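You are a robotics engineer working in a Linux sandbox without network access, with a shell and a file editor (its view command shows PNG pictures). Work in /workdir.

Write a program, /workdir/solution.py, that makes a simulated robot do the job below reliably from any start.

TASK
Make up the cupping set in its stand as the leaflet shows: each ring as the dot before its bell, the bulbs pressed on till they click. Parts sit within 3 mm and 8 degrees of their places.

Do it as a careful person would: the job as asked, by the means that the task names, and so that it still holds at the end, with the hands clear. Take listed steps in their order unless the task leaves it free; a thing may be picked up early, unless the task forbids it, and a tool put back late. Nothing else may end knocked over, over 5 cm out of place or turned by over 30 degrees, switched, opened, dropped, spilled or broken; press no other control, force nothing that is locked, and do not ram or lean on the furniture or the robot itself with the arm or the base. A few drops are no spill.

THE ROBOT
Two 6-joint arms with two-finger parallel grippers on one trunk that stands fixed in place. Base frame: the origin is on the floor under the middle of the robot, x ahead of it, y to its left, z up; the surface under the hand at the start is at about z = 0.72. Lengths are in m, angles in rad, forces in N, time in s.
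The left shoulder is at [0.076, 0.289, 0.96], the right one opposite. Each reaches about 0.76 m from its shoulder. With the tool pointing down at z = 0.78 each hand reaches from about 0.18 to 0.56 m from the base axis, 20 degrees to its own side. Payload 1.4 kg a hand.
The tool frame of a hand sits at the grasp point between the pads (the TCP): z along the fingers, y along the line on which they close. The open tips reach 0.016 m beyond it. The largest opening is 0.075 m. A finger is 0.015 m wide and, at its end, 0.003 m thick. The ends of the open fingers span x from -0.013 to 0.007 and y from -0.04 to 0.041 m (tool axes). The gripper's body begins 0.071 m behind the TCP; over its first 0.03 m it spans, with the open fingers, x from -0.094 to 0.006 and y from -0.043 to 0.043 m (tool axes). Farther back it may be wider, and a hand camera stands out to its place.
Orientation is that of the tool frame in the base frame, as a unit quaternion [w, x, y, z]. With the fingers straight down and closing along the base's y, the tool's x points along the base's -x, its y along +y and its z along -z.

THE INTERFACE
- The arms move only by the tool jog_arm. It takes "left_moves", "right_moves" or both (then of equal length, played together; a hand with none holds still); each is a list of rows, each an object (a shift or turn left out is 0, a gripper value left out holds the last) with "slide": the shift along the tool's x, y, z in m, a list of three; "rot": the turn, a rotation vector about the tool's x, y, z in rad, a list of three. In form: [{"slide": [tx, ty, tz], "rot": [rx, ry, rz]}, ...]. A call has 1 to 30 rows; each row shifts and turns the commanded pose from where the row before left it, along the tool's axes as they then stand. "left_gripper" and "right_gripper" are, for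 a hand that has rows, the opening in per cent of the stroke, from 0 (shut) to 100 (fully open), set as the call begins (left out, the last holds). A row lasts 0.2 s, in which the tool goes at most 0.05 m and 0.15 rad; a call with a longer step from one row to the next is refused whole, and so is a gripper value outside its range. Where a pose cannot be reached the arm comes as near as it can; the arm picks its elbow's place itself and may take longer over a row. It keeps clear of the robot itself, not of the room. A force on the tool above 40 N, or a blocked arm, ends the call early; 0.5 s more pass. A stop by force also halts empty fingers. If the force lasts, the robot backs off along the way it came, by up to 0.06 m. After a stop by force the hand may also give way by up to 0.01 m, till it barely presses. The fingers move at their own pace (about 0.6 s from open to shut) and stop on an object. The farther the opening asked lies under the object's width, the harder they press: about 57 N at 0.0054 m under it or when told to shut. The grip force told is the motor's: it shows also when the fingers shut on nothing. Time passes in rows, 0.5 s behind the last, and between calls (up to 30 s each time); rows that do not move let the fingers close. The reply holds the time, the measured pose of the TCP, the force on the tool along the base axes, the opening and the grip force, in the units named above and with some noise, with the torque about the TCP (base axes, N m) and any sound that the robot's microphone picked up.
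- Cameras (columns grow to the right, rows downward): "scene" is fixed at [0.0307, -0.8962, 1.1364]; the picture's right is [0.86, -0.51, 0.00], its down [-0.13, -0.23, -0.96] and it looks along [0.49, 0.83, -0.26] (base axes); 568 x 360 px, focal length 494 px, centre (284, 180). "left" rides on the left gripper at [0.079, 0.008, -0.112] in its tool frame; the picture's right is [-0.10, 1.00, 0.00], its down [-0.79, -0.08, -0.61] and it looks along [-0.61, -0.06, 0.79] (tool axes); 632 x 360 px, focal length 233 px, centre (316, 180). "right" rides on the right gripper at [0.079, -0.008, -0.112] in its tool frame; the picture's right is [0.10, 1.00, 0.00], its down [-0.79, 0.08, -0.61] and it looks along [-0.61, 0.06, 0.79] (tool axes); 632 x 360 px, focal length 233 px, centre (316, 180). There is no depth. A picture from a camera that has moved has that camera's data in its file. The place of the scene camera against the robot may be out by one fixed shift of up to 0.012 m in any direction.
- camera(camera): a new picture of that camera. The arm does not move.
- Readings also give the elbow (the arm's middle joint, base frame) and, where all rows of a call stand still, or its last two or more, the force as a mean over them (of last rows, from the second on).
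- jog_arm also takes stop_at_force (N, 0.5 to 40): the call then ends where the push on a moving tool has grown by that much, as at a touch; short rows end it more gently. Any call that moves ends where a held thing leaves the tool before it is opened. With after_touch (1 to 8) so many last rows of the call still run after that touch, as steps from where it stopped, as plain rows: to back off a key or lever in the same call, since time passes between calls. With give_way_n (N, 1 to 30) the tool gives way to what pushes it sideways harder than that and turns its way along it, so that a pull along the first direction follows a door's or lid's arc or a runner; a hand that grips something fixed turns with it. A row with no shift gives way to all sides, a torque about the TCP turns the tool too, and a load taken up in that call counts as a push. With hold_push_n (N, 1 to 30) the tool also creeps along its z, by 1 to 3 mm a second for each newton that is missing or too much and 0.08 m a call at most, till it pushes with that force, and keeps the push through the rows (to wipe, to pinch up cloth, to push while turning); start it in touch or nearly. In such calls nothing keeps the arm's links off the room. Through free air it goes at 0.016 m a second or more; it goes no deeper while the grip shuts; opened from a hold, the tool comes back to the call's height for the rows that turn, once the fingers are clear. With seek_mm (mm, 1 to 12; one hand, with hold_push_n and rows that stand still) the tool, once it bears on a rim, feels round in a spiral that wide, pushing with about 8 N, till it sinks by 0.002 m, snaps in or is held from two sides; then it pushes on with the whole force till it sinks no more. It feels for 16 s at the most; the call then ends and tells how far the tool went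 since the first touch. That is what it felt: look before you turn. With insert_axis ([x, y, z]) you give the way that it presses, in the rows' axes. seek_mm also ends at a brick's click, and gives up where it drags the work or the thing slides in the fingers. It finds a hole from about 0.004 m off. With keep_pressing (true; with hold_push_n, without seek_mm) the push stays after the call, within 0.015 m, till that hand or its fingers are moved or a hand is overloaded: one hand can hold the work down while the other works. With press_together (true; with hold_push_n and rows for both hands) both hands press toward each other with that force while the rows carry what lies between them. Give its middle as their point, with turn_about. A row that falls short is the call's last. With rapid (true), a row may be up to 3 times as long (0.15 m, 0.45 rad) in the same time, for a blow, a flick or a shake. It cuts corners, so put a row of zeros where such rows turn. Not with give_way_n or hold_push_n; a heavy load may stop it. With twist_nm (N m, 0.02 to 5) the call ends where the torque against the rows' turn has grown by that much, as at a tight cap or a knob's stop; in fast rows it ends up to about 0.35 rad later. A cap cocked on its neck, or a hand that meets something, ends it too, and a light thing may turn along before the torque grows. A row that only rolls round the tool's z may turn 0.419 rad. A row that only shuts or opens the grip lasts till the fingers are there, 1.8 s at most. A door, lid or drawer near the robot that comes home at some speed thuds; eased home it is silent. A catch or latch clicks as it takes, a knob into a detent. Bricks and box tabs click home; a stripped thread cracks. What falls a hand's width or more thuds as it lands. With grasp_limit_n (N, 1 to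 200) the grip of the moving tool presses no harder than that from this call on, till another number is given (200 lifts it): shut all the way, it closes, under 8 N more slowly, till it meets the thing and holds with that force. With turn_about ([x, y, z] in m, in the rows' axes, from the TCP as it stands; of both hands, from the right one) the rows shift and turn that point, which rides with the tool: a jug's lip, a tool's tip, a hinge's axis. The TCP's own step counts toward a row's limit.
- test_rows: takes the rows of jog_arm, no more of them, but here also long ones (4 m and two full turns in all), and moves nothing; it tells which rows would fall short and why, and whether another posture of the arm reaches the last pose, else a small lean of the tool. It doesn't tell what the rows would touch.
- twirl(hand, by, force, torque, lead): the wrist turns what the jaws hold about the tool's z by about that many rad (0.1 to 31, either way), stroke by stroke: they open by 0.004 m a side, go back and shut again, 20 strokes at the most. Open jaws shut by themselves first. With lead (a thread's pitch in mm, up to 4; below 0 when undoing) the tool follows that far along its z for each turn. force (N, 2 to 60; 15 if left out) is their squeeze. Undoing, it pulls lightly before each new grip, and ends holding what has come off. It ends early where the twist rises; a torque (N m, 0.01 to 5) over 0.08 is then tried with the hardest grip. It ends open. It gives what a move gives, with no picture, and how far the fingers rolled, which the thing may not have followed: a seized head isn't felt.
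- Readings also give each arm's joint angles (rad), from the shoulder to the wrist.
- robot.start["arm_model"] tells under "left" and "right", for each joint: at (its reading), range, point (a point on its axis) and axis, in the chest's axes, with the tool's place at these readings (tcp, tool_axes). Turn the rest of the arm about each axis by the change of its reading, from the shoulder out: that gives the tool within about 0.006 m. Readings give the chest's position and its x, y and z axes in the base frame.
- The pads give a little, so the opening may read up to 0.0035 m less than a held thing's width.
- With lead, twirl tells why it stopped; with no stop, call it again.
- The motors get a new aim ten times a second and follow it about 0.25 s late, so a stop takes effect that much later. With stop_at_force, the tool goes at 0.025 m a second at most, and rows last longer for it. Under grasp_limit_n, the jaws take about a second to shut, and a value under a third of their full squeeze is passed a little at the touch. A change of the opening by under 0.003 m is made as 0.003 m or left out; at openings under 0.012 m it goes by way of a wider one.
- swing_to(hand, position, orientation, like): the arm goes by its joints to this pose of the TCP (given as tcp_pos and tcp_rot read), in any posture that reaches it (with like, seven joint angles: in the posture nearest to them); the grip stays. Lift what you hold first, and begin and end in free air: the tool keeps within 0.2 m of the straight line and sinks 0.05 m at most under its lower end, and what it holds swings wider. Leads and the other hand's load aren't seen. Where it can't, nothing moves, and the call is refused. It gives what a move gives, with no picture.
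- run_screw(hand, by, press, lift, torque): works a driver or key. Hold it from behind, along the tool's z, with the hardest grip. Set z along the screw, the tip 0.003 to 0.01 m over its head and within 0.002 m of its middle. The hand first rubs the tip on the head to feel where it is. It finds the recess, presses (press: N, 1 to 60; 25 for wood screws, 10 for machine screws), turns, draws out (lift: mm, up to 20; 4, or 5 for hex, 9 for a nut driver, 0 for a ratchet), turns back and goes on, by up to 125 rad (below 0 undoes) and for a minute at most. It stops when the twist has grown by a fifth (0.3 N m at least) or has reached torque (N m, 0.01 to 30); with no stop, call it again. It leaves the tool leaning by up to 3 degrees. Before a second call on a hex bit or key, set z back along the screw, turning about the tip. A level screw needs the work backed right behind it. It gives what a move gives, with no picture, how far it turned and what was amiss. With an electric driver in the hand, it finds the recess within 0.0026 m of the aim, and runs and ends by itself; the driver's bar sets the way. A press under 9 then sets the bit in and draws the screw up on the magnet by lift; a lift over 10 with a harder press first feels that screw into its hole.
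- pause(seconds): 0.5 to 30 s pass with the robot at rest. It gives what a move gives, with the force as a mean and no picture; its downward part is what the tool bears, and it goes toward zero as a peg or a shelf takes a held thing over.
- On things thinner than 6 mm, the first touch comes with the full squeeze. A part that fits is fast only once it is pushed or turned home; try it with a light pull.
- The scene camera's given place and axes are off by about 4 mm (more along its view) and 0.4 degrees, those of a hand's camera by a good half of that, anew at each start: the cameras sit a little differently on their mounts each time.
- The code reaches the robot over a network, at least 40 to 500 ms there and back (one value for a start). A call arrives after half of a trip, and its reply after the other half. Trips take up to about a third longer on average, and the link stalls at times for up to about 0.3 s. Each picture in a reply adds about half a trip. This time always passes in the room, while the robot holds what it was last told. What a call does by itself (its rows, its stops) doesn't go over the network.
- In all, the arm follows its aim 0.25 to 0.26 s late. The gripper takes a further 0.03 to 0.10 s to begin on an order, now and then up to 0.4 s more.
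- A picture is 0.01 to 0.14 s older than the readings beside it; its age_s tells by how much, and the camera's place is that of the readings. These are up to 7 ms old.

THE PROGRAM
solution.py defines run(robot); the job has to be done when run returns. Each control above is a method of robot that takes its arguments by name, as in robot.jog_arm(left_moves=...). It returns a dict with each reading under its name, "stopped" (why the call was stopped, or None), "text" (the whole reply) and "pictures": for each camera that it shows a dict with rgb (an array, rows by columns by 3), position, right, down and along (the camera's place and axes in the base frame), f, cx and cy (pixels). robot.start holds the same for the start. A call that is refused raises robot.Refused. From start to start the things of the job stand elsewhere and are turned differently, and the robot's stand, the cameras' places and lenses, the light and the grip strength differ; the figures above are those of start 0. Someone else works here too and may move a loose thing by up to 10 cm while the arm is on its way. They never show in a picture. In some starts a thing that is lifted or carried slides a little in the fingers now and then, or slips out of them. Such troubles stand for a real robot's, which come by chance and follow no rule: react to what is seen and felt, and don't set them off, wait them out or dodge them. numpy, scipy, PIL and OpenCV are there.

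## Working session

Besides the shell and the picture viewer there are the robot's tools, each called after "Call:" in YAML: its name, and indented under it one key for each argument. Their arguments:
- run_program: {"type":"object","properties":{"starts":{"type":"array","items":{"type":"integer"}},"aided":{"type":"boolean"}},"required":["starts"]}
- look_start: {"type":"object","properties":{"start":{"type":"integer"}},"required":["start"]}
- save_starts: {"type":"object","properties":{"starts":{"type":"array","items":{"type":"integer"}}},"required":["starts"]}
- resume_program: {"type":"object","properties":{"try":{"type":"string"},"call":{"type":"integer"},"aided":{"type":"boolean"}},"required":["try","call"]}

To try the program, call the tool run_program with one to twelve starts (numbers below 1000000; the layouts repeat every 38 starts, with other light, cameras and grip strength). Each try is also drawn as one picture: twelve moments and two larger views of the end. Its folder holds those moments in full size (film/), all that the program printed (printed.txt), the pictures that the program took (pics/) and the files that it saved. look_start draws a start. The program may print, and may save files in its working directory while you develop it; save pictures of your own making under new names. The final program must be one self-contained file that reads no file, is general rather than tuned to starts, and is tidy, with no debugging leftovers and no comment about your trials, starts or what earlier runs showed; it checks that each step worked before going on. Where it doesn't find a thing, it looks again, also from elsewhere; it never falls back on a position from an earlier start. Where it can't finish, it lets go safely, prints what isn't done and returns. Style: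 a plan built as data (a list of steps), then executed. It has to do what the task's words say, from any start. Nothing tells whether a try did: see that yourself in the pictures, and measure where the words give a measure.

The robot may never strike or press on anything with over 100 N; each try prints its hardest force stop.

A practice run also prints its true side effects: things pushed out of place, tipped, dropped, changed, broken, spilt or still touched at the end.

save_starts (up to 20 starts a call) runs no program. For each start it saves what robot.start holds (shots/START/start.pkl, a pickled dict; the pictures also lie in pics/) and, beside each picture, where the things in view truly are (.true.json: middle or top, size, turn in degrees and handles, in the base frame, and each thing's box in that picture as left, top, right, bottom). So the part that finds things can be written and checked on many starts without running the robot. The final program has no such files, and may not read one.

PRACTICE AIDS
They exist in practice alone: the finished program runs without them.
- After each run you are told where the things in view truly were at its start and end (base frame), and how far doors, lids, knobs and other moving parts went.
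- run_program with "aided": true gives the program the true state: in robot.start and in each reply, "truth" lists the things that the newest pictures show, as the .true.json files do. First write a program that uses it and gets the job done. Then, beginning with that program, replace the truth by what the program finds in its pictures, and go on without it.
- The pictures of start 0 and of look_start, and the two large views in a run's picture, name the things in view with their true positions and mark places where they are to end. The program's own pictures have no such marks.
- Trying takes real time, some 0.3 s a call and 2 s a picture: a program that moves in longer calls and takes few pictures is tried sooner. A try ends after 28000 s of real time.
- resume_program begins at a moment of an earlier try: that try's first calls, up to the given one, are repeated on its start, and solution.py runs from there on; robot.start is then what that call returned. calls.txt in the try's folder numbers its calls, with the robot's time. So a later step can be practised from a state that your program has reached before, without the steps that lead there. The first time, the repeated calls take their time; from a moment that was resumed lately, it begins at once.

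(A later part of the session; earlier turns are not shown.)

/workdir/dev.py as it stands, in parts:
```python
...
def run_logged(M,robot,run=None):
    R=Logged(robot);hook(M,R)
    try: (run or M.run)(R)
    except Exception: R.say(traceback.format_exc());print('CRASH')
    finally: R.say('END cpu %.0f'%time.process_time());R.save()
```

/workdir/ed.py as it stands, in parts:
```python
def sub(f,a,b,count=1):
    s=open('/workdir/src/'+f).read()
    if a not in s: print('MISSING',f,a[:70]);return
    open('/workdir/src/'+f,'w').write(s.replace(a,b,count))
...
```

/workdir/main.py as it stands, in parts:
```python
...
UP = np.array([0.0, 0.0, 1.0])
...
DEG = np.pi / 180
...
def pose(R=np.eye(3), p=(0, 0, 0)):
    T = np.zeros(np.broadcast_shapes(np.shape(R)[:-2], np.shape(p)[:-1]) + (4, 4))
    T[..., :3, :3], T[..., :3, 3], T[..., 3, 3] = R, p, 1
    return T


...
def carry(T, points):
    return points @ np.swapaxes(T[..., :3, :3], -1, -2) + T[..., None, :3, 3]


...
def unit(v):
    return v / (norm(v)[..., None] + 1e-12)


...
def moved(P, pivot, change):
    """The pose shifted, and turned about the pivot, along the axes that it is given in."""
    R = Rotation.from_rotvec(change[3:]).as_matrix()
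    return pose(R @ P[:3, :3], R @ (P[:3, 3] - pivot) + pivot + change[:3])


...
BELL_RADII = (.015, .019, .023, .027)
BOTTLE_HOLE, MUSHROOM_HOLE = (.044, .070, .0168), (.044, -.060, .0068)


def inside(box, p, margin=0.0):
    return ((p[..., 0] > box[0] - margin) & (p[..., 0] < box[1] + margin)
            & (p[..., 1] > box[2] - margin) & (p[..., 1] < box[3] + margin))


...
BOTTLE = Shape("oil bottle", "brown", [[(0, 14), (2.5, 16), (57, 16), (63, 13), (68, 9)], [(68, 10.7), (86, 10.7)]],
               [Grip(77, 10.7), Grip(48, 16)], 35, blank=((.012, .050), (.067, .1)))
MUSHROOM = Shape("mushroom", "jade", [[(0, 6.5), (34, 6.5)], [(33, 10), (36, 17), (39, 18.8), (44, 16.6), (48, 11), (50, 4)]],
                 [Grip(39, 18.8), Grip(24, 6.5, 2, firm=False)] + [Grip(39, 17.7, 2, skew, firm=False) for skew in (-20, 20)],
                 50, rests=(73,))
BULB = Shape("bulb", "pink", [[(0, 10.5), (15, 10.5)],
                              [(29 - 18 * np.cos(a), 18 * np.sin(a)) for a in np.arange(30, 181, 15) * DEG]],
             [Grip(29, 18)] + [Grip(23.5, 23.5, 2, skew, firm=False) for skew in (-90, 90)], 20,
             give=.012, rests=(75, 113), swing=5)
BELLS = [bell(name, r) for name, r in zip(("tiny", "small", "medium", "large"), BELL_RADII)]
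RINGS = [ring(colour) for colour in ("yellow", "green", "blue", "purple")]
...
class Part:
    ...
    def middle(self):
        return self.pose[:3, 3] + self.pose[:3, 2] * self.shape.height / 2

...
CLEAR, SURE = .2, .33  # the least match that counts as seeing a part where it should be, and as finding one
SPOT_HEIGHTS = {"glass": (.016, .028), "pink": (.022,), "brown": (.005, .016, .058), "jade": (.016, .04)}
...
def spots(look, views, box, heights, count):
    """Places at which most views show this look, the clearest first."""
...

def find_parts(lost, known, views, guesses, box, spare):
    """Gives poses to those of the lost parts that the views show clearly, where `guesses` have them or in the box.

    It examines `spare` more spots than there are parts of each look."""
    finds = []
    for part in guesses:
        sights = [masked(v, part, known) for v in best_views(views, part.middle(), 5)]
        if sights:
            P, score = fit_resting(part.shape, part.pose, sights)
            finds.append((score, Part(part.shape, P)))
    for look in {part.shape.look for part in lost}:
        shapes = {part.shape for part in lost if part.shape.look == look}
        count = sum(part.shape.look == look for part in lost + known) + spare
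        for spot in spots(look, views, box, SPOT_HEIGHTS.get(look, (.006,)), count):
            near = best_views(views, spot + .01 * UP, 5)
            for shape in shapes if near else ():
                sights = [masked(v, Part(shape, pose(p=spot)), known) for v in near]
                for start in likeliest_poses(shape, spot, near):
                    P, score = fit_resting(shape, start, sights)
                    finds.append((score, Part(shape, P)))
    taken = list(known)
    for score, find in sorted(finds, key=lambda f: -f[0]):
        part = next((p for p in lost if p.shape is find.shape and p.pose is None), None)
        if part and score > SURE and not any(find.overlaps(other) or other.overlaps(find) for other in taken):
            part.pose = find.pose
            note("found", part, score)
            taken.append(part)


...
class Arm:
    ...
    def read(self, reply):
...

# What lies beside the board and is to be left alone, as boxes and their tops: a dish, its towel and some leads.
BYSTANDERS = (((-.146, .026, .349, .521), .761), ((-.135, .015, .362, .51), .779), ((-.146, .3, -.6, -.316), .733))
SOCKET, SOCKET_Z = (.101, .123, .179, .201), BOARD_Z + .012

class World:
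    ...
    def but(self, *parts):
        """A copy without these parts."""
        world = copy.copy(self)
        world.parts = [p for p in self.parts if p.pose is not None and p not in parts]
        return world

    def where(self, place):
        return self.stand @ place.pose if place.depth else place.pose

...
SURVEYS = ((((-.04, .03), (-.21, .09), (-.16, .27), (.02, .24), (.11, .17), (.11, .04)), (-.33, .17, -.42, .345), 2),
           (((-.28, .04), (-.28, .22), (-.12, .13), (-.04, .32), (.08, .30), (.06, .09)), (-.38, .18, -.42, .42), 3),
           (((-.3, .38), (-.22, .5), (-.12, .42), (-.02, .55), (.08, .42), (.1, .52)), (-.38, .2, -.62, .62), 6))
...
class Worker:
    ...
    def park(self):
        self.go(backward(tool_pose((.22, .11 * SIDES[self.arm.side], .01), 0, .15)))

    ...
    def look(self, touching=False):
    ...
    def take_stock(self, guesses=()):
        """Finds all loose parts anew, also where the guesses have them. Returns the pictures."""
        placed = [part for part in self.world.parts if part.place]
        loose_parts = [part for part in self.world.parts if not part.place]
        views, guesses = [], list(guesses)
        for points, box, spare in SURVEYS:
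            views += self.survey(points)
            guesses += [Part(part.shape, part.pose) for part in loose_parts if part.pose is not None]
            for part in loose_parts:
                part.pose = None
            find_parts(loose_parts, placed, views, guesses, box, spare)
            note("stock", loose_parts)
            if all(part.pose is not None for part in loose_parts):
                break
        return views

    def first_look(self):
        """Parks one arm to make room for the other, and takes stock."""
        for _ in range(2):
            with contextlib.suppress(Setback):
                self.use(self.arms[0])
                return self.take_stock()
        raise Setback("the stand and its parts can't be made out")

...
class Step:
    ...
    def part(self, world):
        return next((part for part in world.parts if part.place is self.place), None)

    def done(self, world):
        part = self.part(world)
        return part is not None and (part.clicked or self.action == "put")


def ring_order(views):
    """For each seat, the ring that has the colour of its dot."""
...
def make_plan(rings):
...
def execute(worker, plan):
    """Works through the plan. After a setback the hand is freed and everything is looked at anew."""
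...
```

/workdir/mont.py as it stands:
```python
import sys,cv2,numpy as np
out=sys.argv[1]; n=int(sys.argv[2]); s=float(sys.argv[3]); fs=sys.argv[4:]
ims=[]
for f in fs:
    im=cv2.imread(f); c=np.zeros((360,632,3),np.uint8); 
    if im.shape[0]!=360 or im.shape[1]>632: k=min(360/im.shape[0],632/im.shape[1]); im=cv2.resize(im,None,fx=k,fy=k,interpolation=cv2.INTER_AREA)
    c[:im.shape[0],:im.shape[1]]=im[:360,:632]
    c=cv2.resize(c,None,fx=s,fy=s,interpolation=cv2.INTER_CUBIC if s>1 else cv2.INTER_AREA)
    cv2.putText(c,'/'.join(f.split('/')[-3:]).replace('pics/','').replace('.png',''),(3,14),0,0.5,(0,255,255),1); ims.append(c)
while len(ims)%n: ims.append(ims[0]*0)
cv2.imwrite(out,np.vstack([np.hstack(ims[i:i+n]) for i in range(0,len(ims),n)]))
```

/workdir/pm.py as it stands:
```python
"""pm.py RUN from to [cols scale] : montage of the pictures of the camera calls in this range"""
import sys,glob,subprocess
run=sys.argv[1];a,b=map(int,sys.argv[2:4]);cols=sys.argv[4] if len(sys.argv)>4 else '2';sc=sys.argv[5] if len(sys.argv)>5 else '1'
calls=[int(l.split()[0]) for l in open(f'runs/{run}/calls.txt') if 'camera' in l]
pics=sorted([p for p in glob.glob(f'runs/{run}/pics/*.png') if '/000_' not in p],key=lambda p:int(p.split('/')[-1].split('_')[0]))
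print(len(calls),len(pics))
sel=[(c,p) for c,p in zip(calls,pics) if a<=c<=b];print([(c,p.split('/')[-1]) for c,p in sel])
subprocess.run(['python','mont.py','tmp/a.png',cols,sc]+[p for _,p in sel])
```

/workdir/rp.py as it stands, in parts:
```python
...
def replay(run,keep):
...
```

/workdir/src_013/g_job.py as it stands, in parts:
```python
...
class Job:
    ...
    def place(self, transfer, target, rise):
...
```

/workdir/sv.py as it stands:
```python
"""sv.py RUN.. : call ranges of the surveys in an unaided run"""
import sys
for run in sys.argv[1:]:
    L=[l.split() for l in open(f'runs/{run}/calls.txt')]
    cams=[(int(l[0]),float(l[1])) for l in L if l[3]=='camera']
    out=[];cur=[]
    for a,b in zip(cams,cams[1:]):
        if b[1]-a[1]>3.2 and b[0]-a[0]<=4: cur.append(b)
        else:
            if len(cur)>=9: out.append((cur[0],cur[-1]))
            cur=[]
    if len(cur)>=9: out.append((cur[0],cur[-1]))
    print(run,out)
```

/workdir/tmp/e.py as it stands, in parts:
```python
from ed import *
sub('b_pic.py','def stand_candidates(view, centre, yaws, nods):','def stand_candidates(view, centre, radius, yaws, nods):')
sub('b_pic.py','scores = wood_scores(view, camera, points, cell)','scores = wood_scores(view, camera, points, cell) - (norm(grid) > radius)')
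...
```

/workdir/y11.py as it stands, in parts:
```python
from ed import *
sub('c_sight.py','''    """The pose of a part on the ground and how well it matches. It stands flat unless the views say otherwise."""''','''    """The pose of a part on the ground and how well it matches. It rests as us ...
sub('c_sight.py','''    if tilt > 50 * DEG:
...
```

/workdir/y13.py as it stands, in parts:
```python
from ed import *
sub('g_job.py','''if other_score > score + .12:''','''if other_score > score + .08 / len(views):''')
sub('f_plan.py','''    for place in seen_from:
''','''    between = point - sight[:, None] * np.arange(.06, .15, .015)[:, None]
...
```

```bash
cd /workdir && grep -h " stock " runs/02[68]_*/out.txt runs/03[02]_*/out.txt | awk '{print $NF, $4,$5, $0}' | sort -n | cut -c1-140 | head -24; grep -c LOST runs/02[68]_*/out.txt runs/03[02]_*/out.txt | grep -v ":0"; for r in runs/031_* runs/033_*; do python sv.py ${r#runs/} | cut -c1-50; done
```

```text
0.35 green ring 346 604s   stock green ring at [-113.1 -269.     5. ] t0 err [-1.1 -0.  -0. ] true t0 0.35
0.38 mushroom at 31 92s   stock mushroom at [133.3 144.4  33. ] t0 err [ 0.3  0.4 -0. ] true t0 0.38
0.41 mushroom at 31 85s   stock mushroom at [111.8 118.6  33. ] t0 err [ 0.8  0.6 -0. ] true t0 0.41
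0.41 oil bottle 30 82s   stock oil bottle at [  44.8 -208.7   51. ] t0 err [-0.2 -0.7 -0. ] true t0 0.41
0.42 oil bottle 31 88s   stock oil bottle at [ 109.2 -110.7   51. ] t0 err [ 0.2 -0.7 -0. ] true t0 0.42
0.43 mushroom at 30 85s   stock mushroom at [111.9 117.8  33. ] t0 err [ 0.9 -0.2  0. ] true t0 0.43
0.43 mushroom at 30 85s   stock mushroom at [129.5 127.7  33. ] t0 err [ 1.5  1.7 -0. ] true t0 0.43
0.43 mushroom at 32 87s   stock mushroom at [127.7 -93.8  33. ] t0 err [-0.3  0.2  0. ] true t0 0.43
0.43 oil bottle 32 87s   stock oil bottle at [145.3 -26.9  51. ] t0 err [0.3 0.1 0. ] true t0 0.43
0.44 large bell 32 94s   stock large bell at [ -37.1 -230.6   39. ] t0 err [-0.1 -0.6 -0. ] true t0 0.44
0.45 oil bottle 30 78s   stock oil bottle at [106.9 -87.1  51. ] t0 err [-0.1 -0.1  0. ] true t0 0.45
0.45 oil bottle 93 234s   stock oil bottle at [107.4 -87.6  51. ] t0 err [ 0.4 -0.6 -0. ] true t0 0.45
0.46 oil bottle 30 86s   stock oil bottle at [122.5 -77.1  51. ] t0 err [ 0.5 -0.1 -0. ] true t0 0.46
0.47 medium bell 32 94s   stock medium bell at [  72.  -203.7   39. ] t0 err [ 1.  -0.7  0. ] true t0 0.47
0.47 mushroom at 60 181s   stock mushroom at [  3.5 203.6  22.4] t75 err [1.5 0.6 0.4] true t73 0.47
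0.47 oil bottle 30 85s   stock oil bottle at [ 144. -182.   51.] t0 err [1. 0. 0.] true t0 0.47
0.47 oil bottle 31 85s   stock oil bottle at [  44.7 -170.5   51. ] t0 err [-0.3 -0.5 -0. ] true t0 0.47
0.47 oil bottle 31 85s   stock oil bottle at [ 121.7 -118.9   51. ] t0 err [-0.3  0.1 -0. ] true t0 0.47
0.47 oil bottle 32 94s   stock oil bottle at [110.1 -35.9  51. ] t0 err [ 0.1 -0.9 -0. ] true t0 0.47
0.47 tiny bell 30 78s   stock tiny bell at [-73.1 325.2  14. ] t99 err [-0.1  1.2  1. ] true t100 0.47
0.48 mushroom at 142 332s   stock mushroom at [149.9 141.   19.3] t79 err [-3.1 -0.   2.3] true t84 0.48
0.49 oil bottle 106 272s   stock oil bottle at [115.5 -63.3  51. ] t0 err [-0.5  0.7  0. ] true t0 0.49
0.50 mushroom at 150 339s   stock mushroom at [143.8  41.4  33. ] t0 err [ 0.8 -0.6 -0. ] true t0 0.50
0.50 mushroom at 30 87s   stock mushroom at [109.9 160.   33. ] t0 err [ 0.9  1.  -0. ] true t0 0.50
031_start100 [((5, 11.4), (36, 121.3))]
031_start101 [((5, 13.6), (36, 119.3)), ((125, 245
031_start102 [((5, 13.4), (36, 121.2))]
031_start103 [((5, 13.9), (36, 124.6)), ((679, 116
031_start104 [((5, 12.8), (36, 107.8)), ((138, 242
031_start105 [((5, 15.2), (39, 126.0))]
031_start106 [((5, 13.0), (37, 117.3))]
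031_start107 [((5, 16.2), (39, 129.5)), ((157, 341
031_start108 [((5, 14.1), (35, 113.6))]
031_start109 [((11, 26.4), (36, 122.7)), ((210, 36
031_start110 [((11, 24.7), (36, 111.5))]
031_start111 [((5, 12.4), (38, 122.2))]
033_start118 [((5, 12.0), (35, 116.5))]
033_start119 [((5, 10.2), (36, 115.8))]
033_start120 [((5, 15.3), (35, 122.9))]
033_start121 [((5, 13.2), (37, 123.1))]
033_start122 [((5, 12.4), (36, 109.8))]
033_start123 [((5, 12.2), (33, 111.1))]
033_start124 [((5, 12.0), (35, 110.7))]
033_start125 [((5, 12.9), (84, 285.1)), ((301, 592
033_start126 [((5, 14.6), (37, 127.7))]
033_start127 [((5, 13.8), (35, 112.7))]
033_start128 [((11, 25.9), (35, 113.4)), ((66, 150
033_start129 [((5, 12.9), (37, 121.2))]
```

```bash
cd /workdir && cat > y17.py <<'E'
from rp import *
from main import *
W,V=replay('033_start125',lambda c:c<=80);print([(v.call,v.side[0]) for v in V])
w=W.world;guesses=[]
for n,(pts,box,spare) in zip((14,26,38),SURVEYS):
    views=V[:n]
    print([(s[:2]*1000).round().tolist() for s in spots('glass',views,box,SPOT_HEIGHTS['glass'],4+spare)])
    guesses+=[Part(p.shape,p.pose) for p in w.parts if p.pose is not None]
    for p in w.parts: p.pose=None
    M.note=lambda k,p,s: print('   ',p.shape.name,p.middle()*1000,p.pose[2,2].round(1),round(s,2)) if p.shape in BELLS else None
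    find_parts(w.parts,[],views,guesses,box,spare);print([p.shape.name for p in w.parts if p.pose is None])
E
python y17.py; python pm.py 033_start125 270 303 4 0.62
```

```text
[(3, 'l'), (5, 'l'), (7, 'l'), (9, 'l'), (11, 'l'), (14, 'l'), (16, 'l'), (19, 'r'), (21, 'r'), (23, 'r'), (25, 'r'), (27, 'r'), (29, 'r'), (31, 'r'), (33, 'r'), (35, 'r'), (37, 'r'), (39, 'r'), (41, 'r'), (43, 'r'), (46, 'l'), (48, 'l'), (50, 'l'), (52, 'l'), (54, 'l'), (56, 'l'), (58, 'l'), (60, 'l'), (62, 'l'), (64, 'l'), (66, 'l'), (68, 'l'), (71, 'r'), (73, 'r'), (75, 'r'), (77, 'r'), (79, 'r')]
[[110.0, 36.0], [-26.0, -212.0], [126.0, -36.0], [-38.0, -184.0], [-122.0, 344.0], [10.0, 240.0]]
    large bell [ -32.  -200.4  759. ] 1.0 0.69
    small bell [107.4  32.8 759. ] 1.0 0.69
    tiny bell [  9.9 240.8 759. ] 1.0 0.68
    medium bell [124.2 -41.5 759. ] 1.0 0.66
[]
[[-28.0, -212.0], [112.0, 32.0], [124.0, -36.0], [-40.0, -184.0], [-380.0, -252.0], [-136.0, 364.0], [-28.0, 348.0]]
    large bell [ -32.2 -200.4  759. ] 1.0 0.68
    medium bell [124.1 -41.5 759. ] 1.0 0.67
    small bell [107.1  33.1 759. ] 1.0 0.67
    tiny bell [  9.7 240.7 759. ] 1.0 0.63
[]
[[112.0, 32.0], [124.0, -36.0], [-32.0, -196.0], [-244.0, -620.0], [-212.0, -620.0], [-184.0, -608.0], [76.0, 536.0], [-276.0, -620.0], [84.0, 568.0], [-380.0, -620.0]]
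    large bell [ -32.2 -200.4  759. ] 1.0 0.68
    medium bell [124.1 -41.5 759. ] 1.0 0.67
    small bell [107.1  33.  759. ] 1.0 0.67
    tiny bell [  9.9 240.6 759. ] 1.0 0.62
[]
330 330
[(271, '307_right.png'), (273, '309_right.png'), (275, '311_right.png'), (278, '314_right.png'), (284, '320_right.png'), (286, '323_right.png'), (288, '325_right.png'), (290, '327_right.png'), (294, '331_right.png'), (299, '336_right.png'), (301, '338_right.png'), (303, '340_right.png')]
```

View /workdir/tmp/a.png

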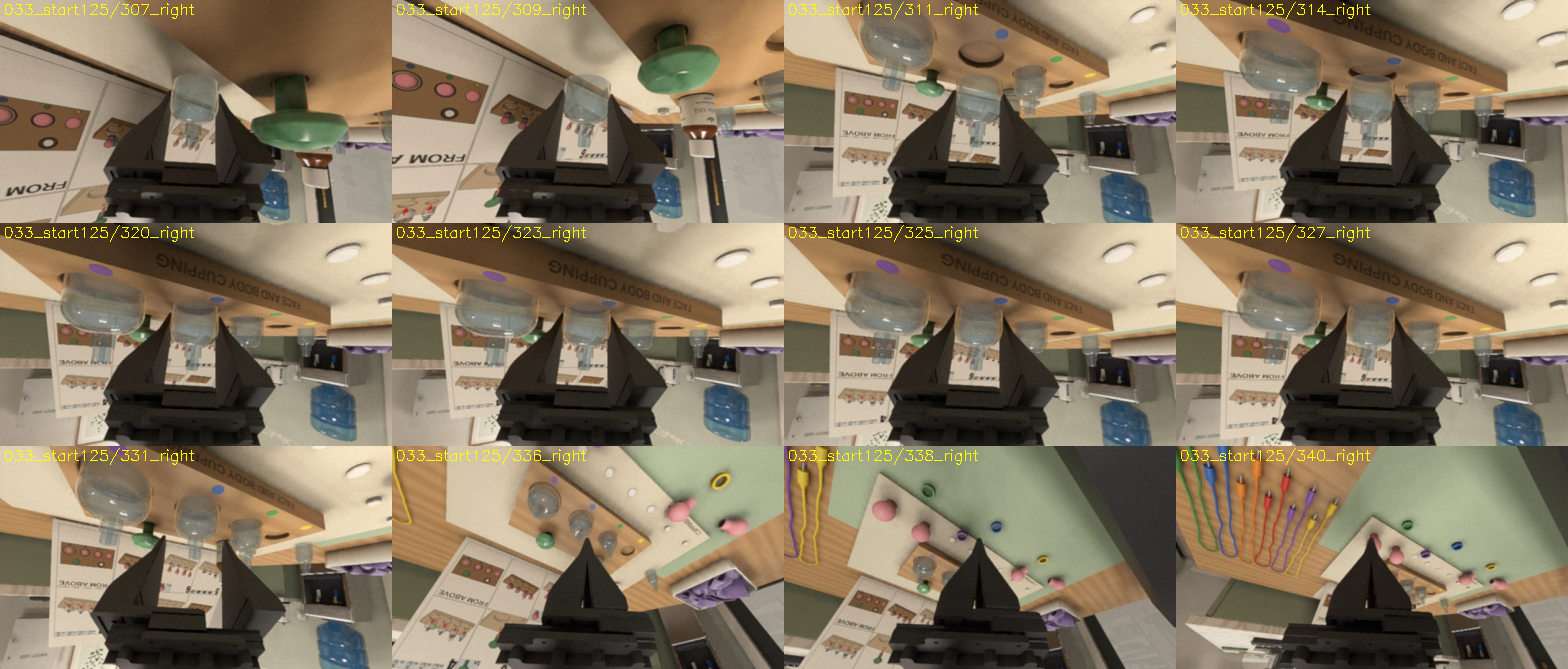

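```bash
cd /workdir && cat > y18.py <<'E'
from ed import *
sub('c_sight.py','''def find_parts(lost, known, views, guesses, box, spare):''','''def find_parts(lost, known, views, guesses, box, spare, least):''')
sub('c_sight.py','''    It examines `spare` more spots than there are parts of each look."""''','''    It examines `spare` more spots than there are parts of each look, and asks for a match better than `least`."""''')
sub('c_sight.py','''if part and score > SURE and''','''if part and score > least and''')
sub('g_job.py','''            find_parts(loose_parts, placed, views, guesses, box, spare)
''','''            find_parts(loose_parts, placed, views, guesses, box, spare, SURE)
            lost = [part for part in loose_parts if part.pose is None]
            find_parts(lost, self.world.but().parts, views, (), box, 5 * spare, SURE + .1)
''')
E
PYTHONPATH=. python y18.py && python build.py; cat > y17.py <<'E'
from rp import *
from main import *
import time
W,V=replay('033_start125',lambda c:c<=80)
w=W.world
find_parts(w.parts,[],V[:14],[],SURVEYS[0][1],6,SURE)
M.note=lambda k,p,s: print('   ',p.shape.name,p.middle()*1000,p.pose[2,2].round(1),round(s,2))
for n,(pts,box,spare) in zip((14,26,38),SURVEYS):
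    views=V[:n];tiny=w.parts[2];tiny.pose=None;t=time.time()
    find_parts([tiny],w.but().parts,views,(),box,5*spare,SURE+.1);print(n,'%.0fs'%(time.time()-t),'phantoms:')
    t=time.time();find_parts([Part(s) for s in [BOTTLE,MUSHROOM,BULB]+BELLS[:2]+RINGS],w.but().parts,views,(),box,5*spare,.25);print('%.0fs'%(time.time()-t))
E
python y17.py; cat e27.py | head -60; cat solution_wrapper.py
```

```text
    tiny bell [  9.9 240.8 759. ] 1.0 0.68
14 4s phantoms:
    oil bottle [ 135.3 -413.5  736.1] 0.0 0.28
    tiny bell [-79.8 354.5 734. ] -0.2 0.27
    bulb [ 179.8 -363.8  736.5] 0.3 0.25
19s
    tiny bell [  9.7 240.7 759. ] 1.0 0.63
26 5s phantoms:
    yellow ring [-119.  -324.5  732.2] 0.0 0.46
    purple ring [-118.6 -366.7  732.3] 0.0 0.44
    oil bottle [ 145.1 -414.7  736. ] -0.0 0.3
25s
    tiny bell [  9.9 240.6 759. ] 1.0 0.61
38 11s phantoms:
    purple ring [-119.1 -366.9  732.3] 0.0 0.52
    yellow ring [-118.7 -324.7  732.2] -0.0 0.49
    blue ring [-116.4 -490.3  731.4] 0.8 0.42
    green ring [-115.9 -532.4  731.2] 0.8 0.41
    tiny bell [-195.8 -608.1  731. ] -0.2 0.25
48s
from main import *
import main,dev
def carrying(R,W):
    w=W.world;part=[p for p in w.parts if p.shape is BELLS[0]][0];rng=np.random.default_rng(1)
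    for k in range(11):
        try:
            stops=[s for s in stops_for(w,part) if s.pose[2,2]<.5]
            ts=[t for t in transfers(w,W.arms,part,stops) if t.cost<1.6]
            W.move(max(ts,key=lambda t:norm(t.place.pose[:3,3]-part.pose[:3,3])+.1*rng.random()))
        except Setback as e:
            R.say('SETBACK',e);W.free_hand();W.take_stock()
            if part.pose is None: return
def run(R):
    W=Worker(R);w=W.world
    plan=make_plan(ring_order(W.first_look()))
    tiny=[p for p in w.parts if p.shape is BELLS[0]][0]
    if tiny.pose[2,2]<.5: return carrying(R,W)
    while not tiny.place: W.move(transfers(w,W.arms,tiny,[[s for s in plan if s.shape is BELLS[0]][0].place])[0])
    place=[s for s in plan if s.stage==5][0].place
    while True:
        t=min((transfers(w,W.arms,p,[place])[0] for p in w.parts if p.shape is BULB and p.pose[2,2]<.5),key=lambda t:t.cost)
        main.note('=====',t)
        if W.take(t): break
    arm=W.arm;part=t.part
    def goal(h): return shifted(nearest_spin(w.where(place),inv(W.in_hand),t.leave),UP*h)
    W.go(raised(arm,arm.joints_for(t.leave),t.leave[2,3]+place.depth+.03),step=.035);W.look_in_hand()
    arm.edge_to(goal(place.depth+.016),step=.008)
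    H=lambda:W.height_over(goal)
    for k,v in enumerate('ABC'*14):
        back=towards_camera(arm.tool());A=np.array([back,np.cross(UP,back),UP]);out=[]
        rec=lambda:out.append('(%.1f %.1f %.0f)'%tuple(-A@arm.miss(goal(0),W.in_hand[:3,3])*1000))
        W.hover(lambda rise:goal(place.depth+.004+rise));rec();foot=W.in_hand[:3,3]
        aim=place.depth-.001;arm.edge_to(goal(aim),0,step=.002,rest=1);rec()
        if v=='A':
            while aim>-.003 and H()-aim<.006:
                aim=max(min(H()-.009,aim-.003),-.003);arm.edge_to(goal(aim),0,step=.002,rest=1);rec()
        else:
            drop,forces=(0,(1.5,3,3,3,3)) if v=='B' else (.003,(1,2.5,2.5,2.5,2.5))
            for i,F in enumerate(forces):
                before=H();arm.jog([arm.led(arm.leaning(arm.aim_for(goal(before-drop)),-F*UP,foot))],step=.002,rest=1);rec()
                if H()<.0025 or i and H()>before-.001: break
        W.look(touching=True);rec()
        b=[x for x in R.truth if 'tiny' in x['name']];c=min([x for x in R.truth if 'bulb' in x['name']],key=lambda x:-x['centre'][2])
        R.say('TRIAL',v,' '.join(out),'bell t',b and b[0]['tilt'],'bulb',c['centre'][2],c['tilt'],'OK' if c['centre'][2]<.8225 else 'FAIL')
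        if arm.clicked: return
        arm.edge_to(goal(H()),0,step=.006);arm.edge_to(goal(place.depth+.012),0,step=.004)
import sys; sys.path.insert(0,'/workdir')
import main,dev
def run(robot): dev.run_logged(main,robot)
```

```bash
cd /workdir && cat > y19.py <<'E'
from ed import *
B='''# What lies beside the board and is to be left alone, as boxes and their tops: a dish, its towel and some leads.
BYSTANDERS = (((-.146, .026, .349, .521), .761), ((-.135, .015, .362, .51), .779), ((-.146, .3, -.6, -.316), .733))
'''
sub('f_plan.py',B,'')
sub('b_pic.py','''(.044, -.060, .0068)
''','''(.044, -.060, .0068)
'''+B)
sub('c_sight.py','''    taken = list(known)
''','''    finds = [(score - .25 * any(inside(area, find.middle()) for area, _ in BYSTANDERS), find) for score, find in finds]
    taken = list(known)
''')
E
PYTHONPATH=. python y19.py && python build.py && cat > e42.py <<'E'
# resume with the bottle already placed; the first lying bulb gets a wrong pose in the hand
from main import *
import main,dev
def run(R):
    W=Worker(R);w=W.world;b=w.parts[0]
    b.place=make_plan(RINGS)[0].place;b.pose=w.where(b.place)
    plan=make_plan(ring_order(W.first_look()));b.place=plan[0].place
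    grasp=W.grasp;left=[1]
    def wrong(t,squeeze):
        ok=grasp(t,squeeze);p=t.part
        if ok and left and p.shape is BULB and 0<p.pose[2,2]<.5 and t.place.depth:
            left.pop();R.say('INJECT');p.pose=moved(p.pose,carry(p.pose,t.hold.grip[None])[0],np.r_[0,0,0,unit(np.cross(UP,p.pose[:3,2]))*28*DEG])
        return ok
    W.grasp=wrong
    execute(W,plan);W.park();print([s.name for s in plan if not s.done(w)])
E
cat > solution.py <<'E'
import sys; sys.path.insert(0,'/workdir')
import main,dev,e42
def run(robot): dev.run_logged(main,robot,e42.run)
E
```

```text
(no output)
```

Call:
resume_program:
  try: "033_start128"
  call: 70
  aided: true

```text
start 128: the program ran to its end; ended at 1512 s after 433 calls; force stops 0; side effects: none; picture: runs/034_start128/film.png
truly, at the start (base frame, m): tiny cupping bell middle [0.544, 0.167, 0.759], turned -128.0 degrees; size ring middle [0.406, 0.268, 0.725], turned -90.0 degrees; small cupping bell middle [0.699, -0.115, 0.759], turned -116.0 degrees; size ring middle [0.404, -0.211, 0.73], turned 25.0 degrees; medium cupping bell middle [0.605, -0.21, 0.759], turned -90.0 degrees; size ring middle [0.327, -0.104, 0.725], turned 34.0 degrees; large cupping bell middle [0.528, -0.21, 0.759], turned -90.0 degrees; size ring middle [0.406, 0.009, 0.731], turned 96.0 degrees; glide oil bottle middle [0.679, -0.004, 0.771], turned -98.0 degrees; jade mushroom middle [0.684, 0.149, 0.753], turned -161.0 degrees; suction bulb middle [0.365, 0.186, 0.736], turned 65.0 degrees; suction bulb middle [0.349, 0.055, 0.736], turned 118.0 degrees; suction bulb middle [0.452, -0.155, 0.751], turned -90.0 degrees; suction bulb middle [0.47, -0.249, 0.743], turned -80.0 degrees; yellow toner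 plug middle [0.442, -0.334, 0.726], turned 90.0 degrees; purple toner plug middle [0.442, -0.377, 0.726], turned 90.0 degrees
truly, at the end (base frame, m): tiny cupping bell middle [0.544, 0.167, 0.759], turned -128.0 degrees; size ring middle [0.406, 0.268, 0.725], turned -90.0 degrees; small cupping bell middle [0.699, -0.115, 0.759], turned -116.0 degrees; size ring middle [0.404, -0.211, 0.73], turned 26.0 degrees; medium cupping bell middle [0.605, -0.21, 0.759], turned -90.0 degrees; size ring middle [0.327, -0.104, 0.725], turned 34.0 degrees; large cupping bell middle [0.528, -0.21, 0.759], turned -90.0 degrees; size ring middle [0.406, 0.009, 0.731], turned 97.0 degrees; glide oil bottle middle [0.603, 0.06, 0.779], turned -91.0 degrees; jade mushroom middle [0.729, 0.069, 0.738], turned 20.0 degrees; suction bulb middle [0.365, 0.186, 0.736], turned 65.0 degrees; suction bulb middle [0.349, 0.055, 0.736], turned 118.0 degrees; suction bulb middle [0.452, -0.155, 0.751], turned -90.0 degrees; suction bulb middle [0.472, -0.248, 0.743], turned -58.0 degrees; red toner plug middle [0.442, -0.419, 0.726], turned 90.0 degrees; purple toner plug middle [0.442, -0.377, 0.726], turned 90.0 degrees
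setback: the mushroom isn't where it was
setback: the mushroom isn't where it was
setback: the mushroom isn't where it was
setback: the fingers don't get round the mushroom
setback: the fingers don't get round the mushroom
setback: the mushroom can't be reached
setback: the mushroom can't be reached
setback: the mushroom can't be reached
setback: the mushroom can't be reached
setback: the mushroom can't be reached
setback: the mushroom can't be reached
setback: the mushroom can't be reached
setback: the mushroom can't be reached
['the mushroom in its hole', 'the tiny bell in its seat', 'the small bell in its seat', 'the medium bell in its seat', 'the large bell in its seat', 'the yellow ring on the tiny bell', 'the green ring on the small bell', 'the blue ring on the medium bell', 'the purple ring on the large bell', 'a bulb on the tiny bell', 'a bulb on the small bell', 'a bulb on the medium bell', 'a bulb on the large bell', 'the bulb on the tiny bell till it clicks', 'the bulb on the small bell till it clicks', 'the bulb on the medium bell till it clicks', 'the bulb on the large bell till it clicks']
```

```bash
cd /workdir; grep -v "stock [^m]\|stock medium\|placed oil" runs/034_start128/out.txt | cut -c1-170 | head -50; python - <<'E'
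import re
L=open('/workdir/runs/034_start128/out.txt').read().splitlines()
print([l.split()[0] for l in L if ' refit ' in l])
E
head -3 runs/034_start128/calls.txt; ls runs/034_start128/pics | head -12
```

```text
5 180s   stand now [-0.8 -0.3] -0.0
13 200s   stand now [-1.6 -0.5] 0.3
15 205s   stand now [-0.3  0.1] 0.1
26 235s   stand now [ 0.5 -2.1] 0.1
28 242s   stand now [-1.   0.3] 0.1
30 246s   stand now [ 0.2 -0.1] 0.2
30 246s   stock mushroom at [125.5  87.5  22. ] t73 err [1.5 0.5 0. ] true t73 0.56
30 246s ===== mushroom left grip 24 36/-44 26/-30 to [-218.8  -43.9] cost 6.1 cpu 26
33 279s   stand now [-0.3 -0.2] 0.1
33 279s refit mushroom at [125.7  86.   21.9] t73 err [ 1.7 -1.  -0.1] true t73 52/100 0.57 1.0 
37 291s   stand now [ 4.5 -0.6] 0.1
37 291s refit mushroom at [125.5  87.1  21.9] t73 err [ 1.5  0.1 -0.1] true t73 56/100 0.63 0.7 
40 294s   stand now [ 5.3 -0.7] -0.2
40 294s refit mushroom at [125.8  87.6  22. ] t73 err [-8.2  2.6 -2. ] true t79 42/100 0.09 0.6 
40 294s SETBACK the mushroom isn't where it was
45 307s   stand now [-0.6  0.1] 0.0
69 369s   stand now [-0.   0.1] 0.3
69 369s   stock mushroom at [126.8  86.9  21.9] t73 err [ 0.8  0.9 -0.1] true t73 0.49
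69 369s ===== mushroom left grip 24 33/-57 24/-33 to [-219.3  -43.9] cost 8.2 cpu 52
72 403s refit mushroom at [127.4  86.5  21.8] t73 err [ 1.4  0.5 -0.2] true t73 55/100 0.56 1.0 
76 415s refit mushroom at [126.8  86.8  21.9] t73 err [ 0.8  0.8 -0.1] true t73 57/100 0.65 0.6 
79 418s refit mushroom at [127.1  86.4  21.9] t73 err [-9.9  0.4 -0.1] true t74 41/100 0.07 0.7 
79 418s SETBACK the mushroom isn't where it was
90 444s   stand now [-1.5 -0.4] 0.3
103 480s   stand now [ 0.5 -0.4] 0.2
107 491s   stock mushroom at [129.5  86.8  21.9] t73 err [ 0.5  0.8 -0.1] true t73 0.52
107 491s ===== mushroom left grip 24 40/-36 13/-32 to [-221.6  -43.8] cost 9.3 cpu 80
110 527s refit mushroom at [130.2  86.1  21.9] t73 err [ 1.2  0.1 -0.1] true t73 55/100 0.57 1.0 
114 539s   stand now [ 1.1 -1.6] -0.1
114 539s refit mushroom at [130.2  85.2  21.8] t73 err [ 1.2 -0.8 -0.2] true t73 58/100 0.65 0.8 
117 541s   stand not fitted 3 29
117 541s refit mushroom at [130.5  85.6  21.8] t73 err [-7.5  0.6 -0.2] true t73 44/100 0.09 0.7 
117 541s SETBACK the mushroom isn't where it was
122 554s   STAND truly [-1.  0.] -90.0
122 554s   stand now [-0.7  0. ] 0.0
145 614s   stock mushroom at [135.4  84.6  21.9] t73 err [ 0.4 -0.4 -0.1] true t73 0.55
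145 614s ===== mushroom left grip 24 40/-40 19/-39 to [-201.8  -35.5] cost 10.2 cpu 104
148 646s refit mushroom at [136.6  83.2  21.9] t73 err [ 1.6 -1.8 -0.1] true t73 57/100 0.60 1.0 
152 658s refit mushroom at [136.   84.5  21.8] t73 err [ 1.  -0.5 -0.2] true t73 61/100 0.65 0.7 
155 660s   stand not fitted 8 27
155 660s refit mushroom at [136.8  84.2  21.9] t73 err [-7.2  0.2 -0.1] true t73 42/100 0.14 0.8 
165 669s at [-17.4   2.6 -32.2]
165 669s SETBACK the fingers don't get round the mushroom
189 731s   stand now [ 0.5 -2.3] 0.0
191 738s   stand now [-1.2 -0.1] 0.3
193 742s   stock mushroom at [139.8  84.9  22.1] t73 err [0.8 0.9 0.1] true t73 0.59
193 742s ===== mushroom left grip 24 43/-46 21/-27 to [-223.9  -43.6] cost 10.9 cpu 131
196 778s refit mushroom at [140.6  83.2  21.9] t73 err [ 1.6 -0.8 -0.1] true t73 53/100 0.60 1.0 
200 789s   stand not fitted 14 35
200 789s refit mushroom at [141.1  83.7  21.9] t73 err [ 2.1 -0.3 -0.1] true t73 60/100 0.62 0.7 
['33', '37', '40', '72', '76', '79', '110', '114', '117', '148', '152', '155', '196', '200', '203']
1 3.6 s jog_arm
2 5.6 s jog_arm
3 5.7 s camera
088_left.json
088_left.png
092_left.json
092_left.png
094_left.json
094_left.png
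097_left.json
097_left.png
099_left.json
099_left.png
101_left.json
101_left.png
```

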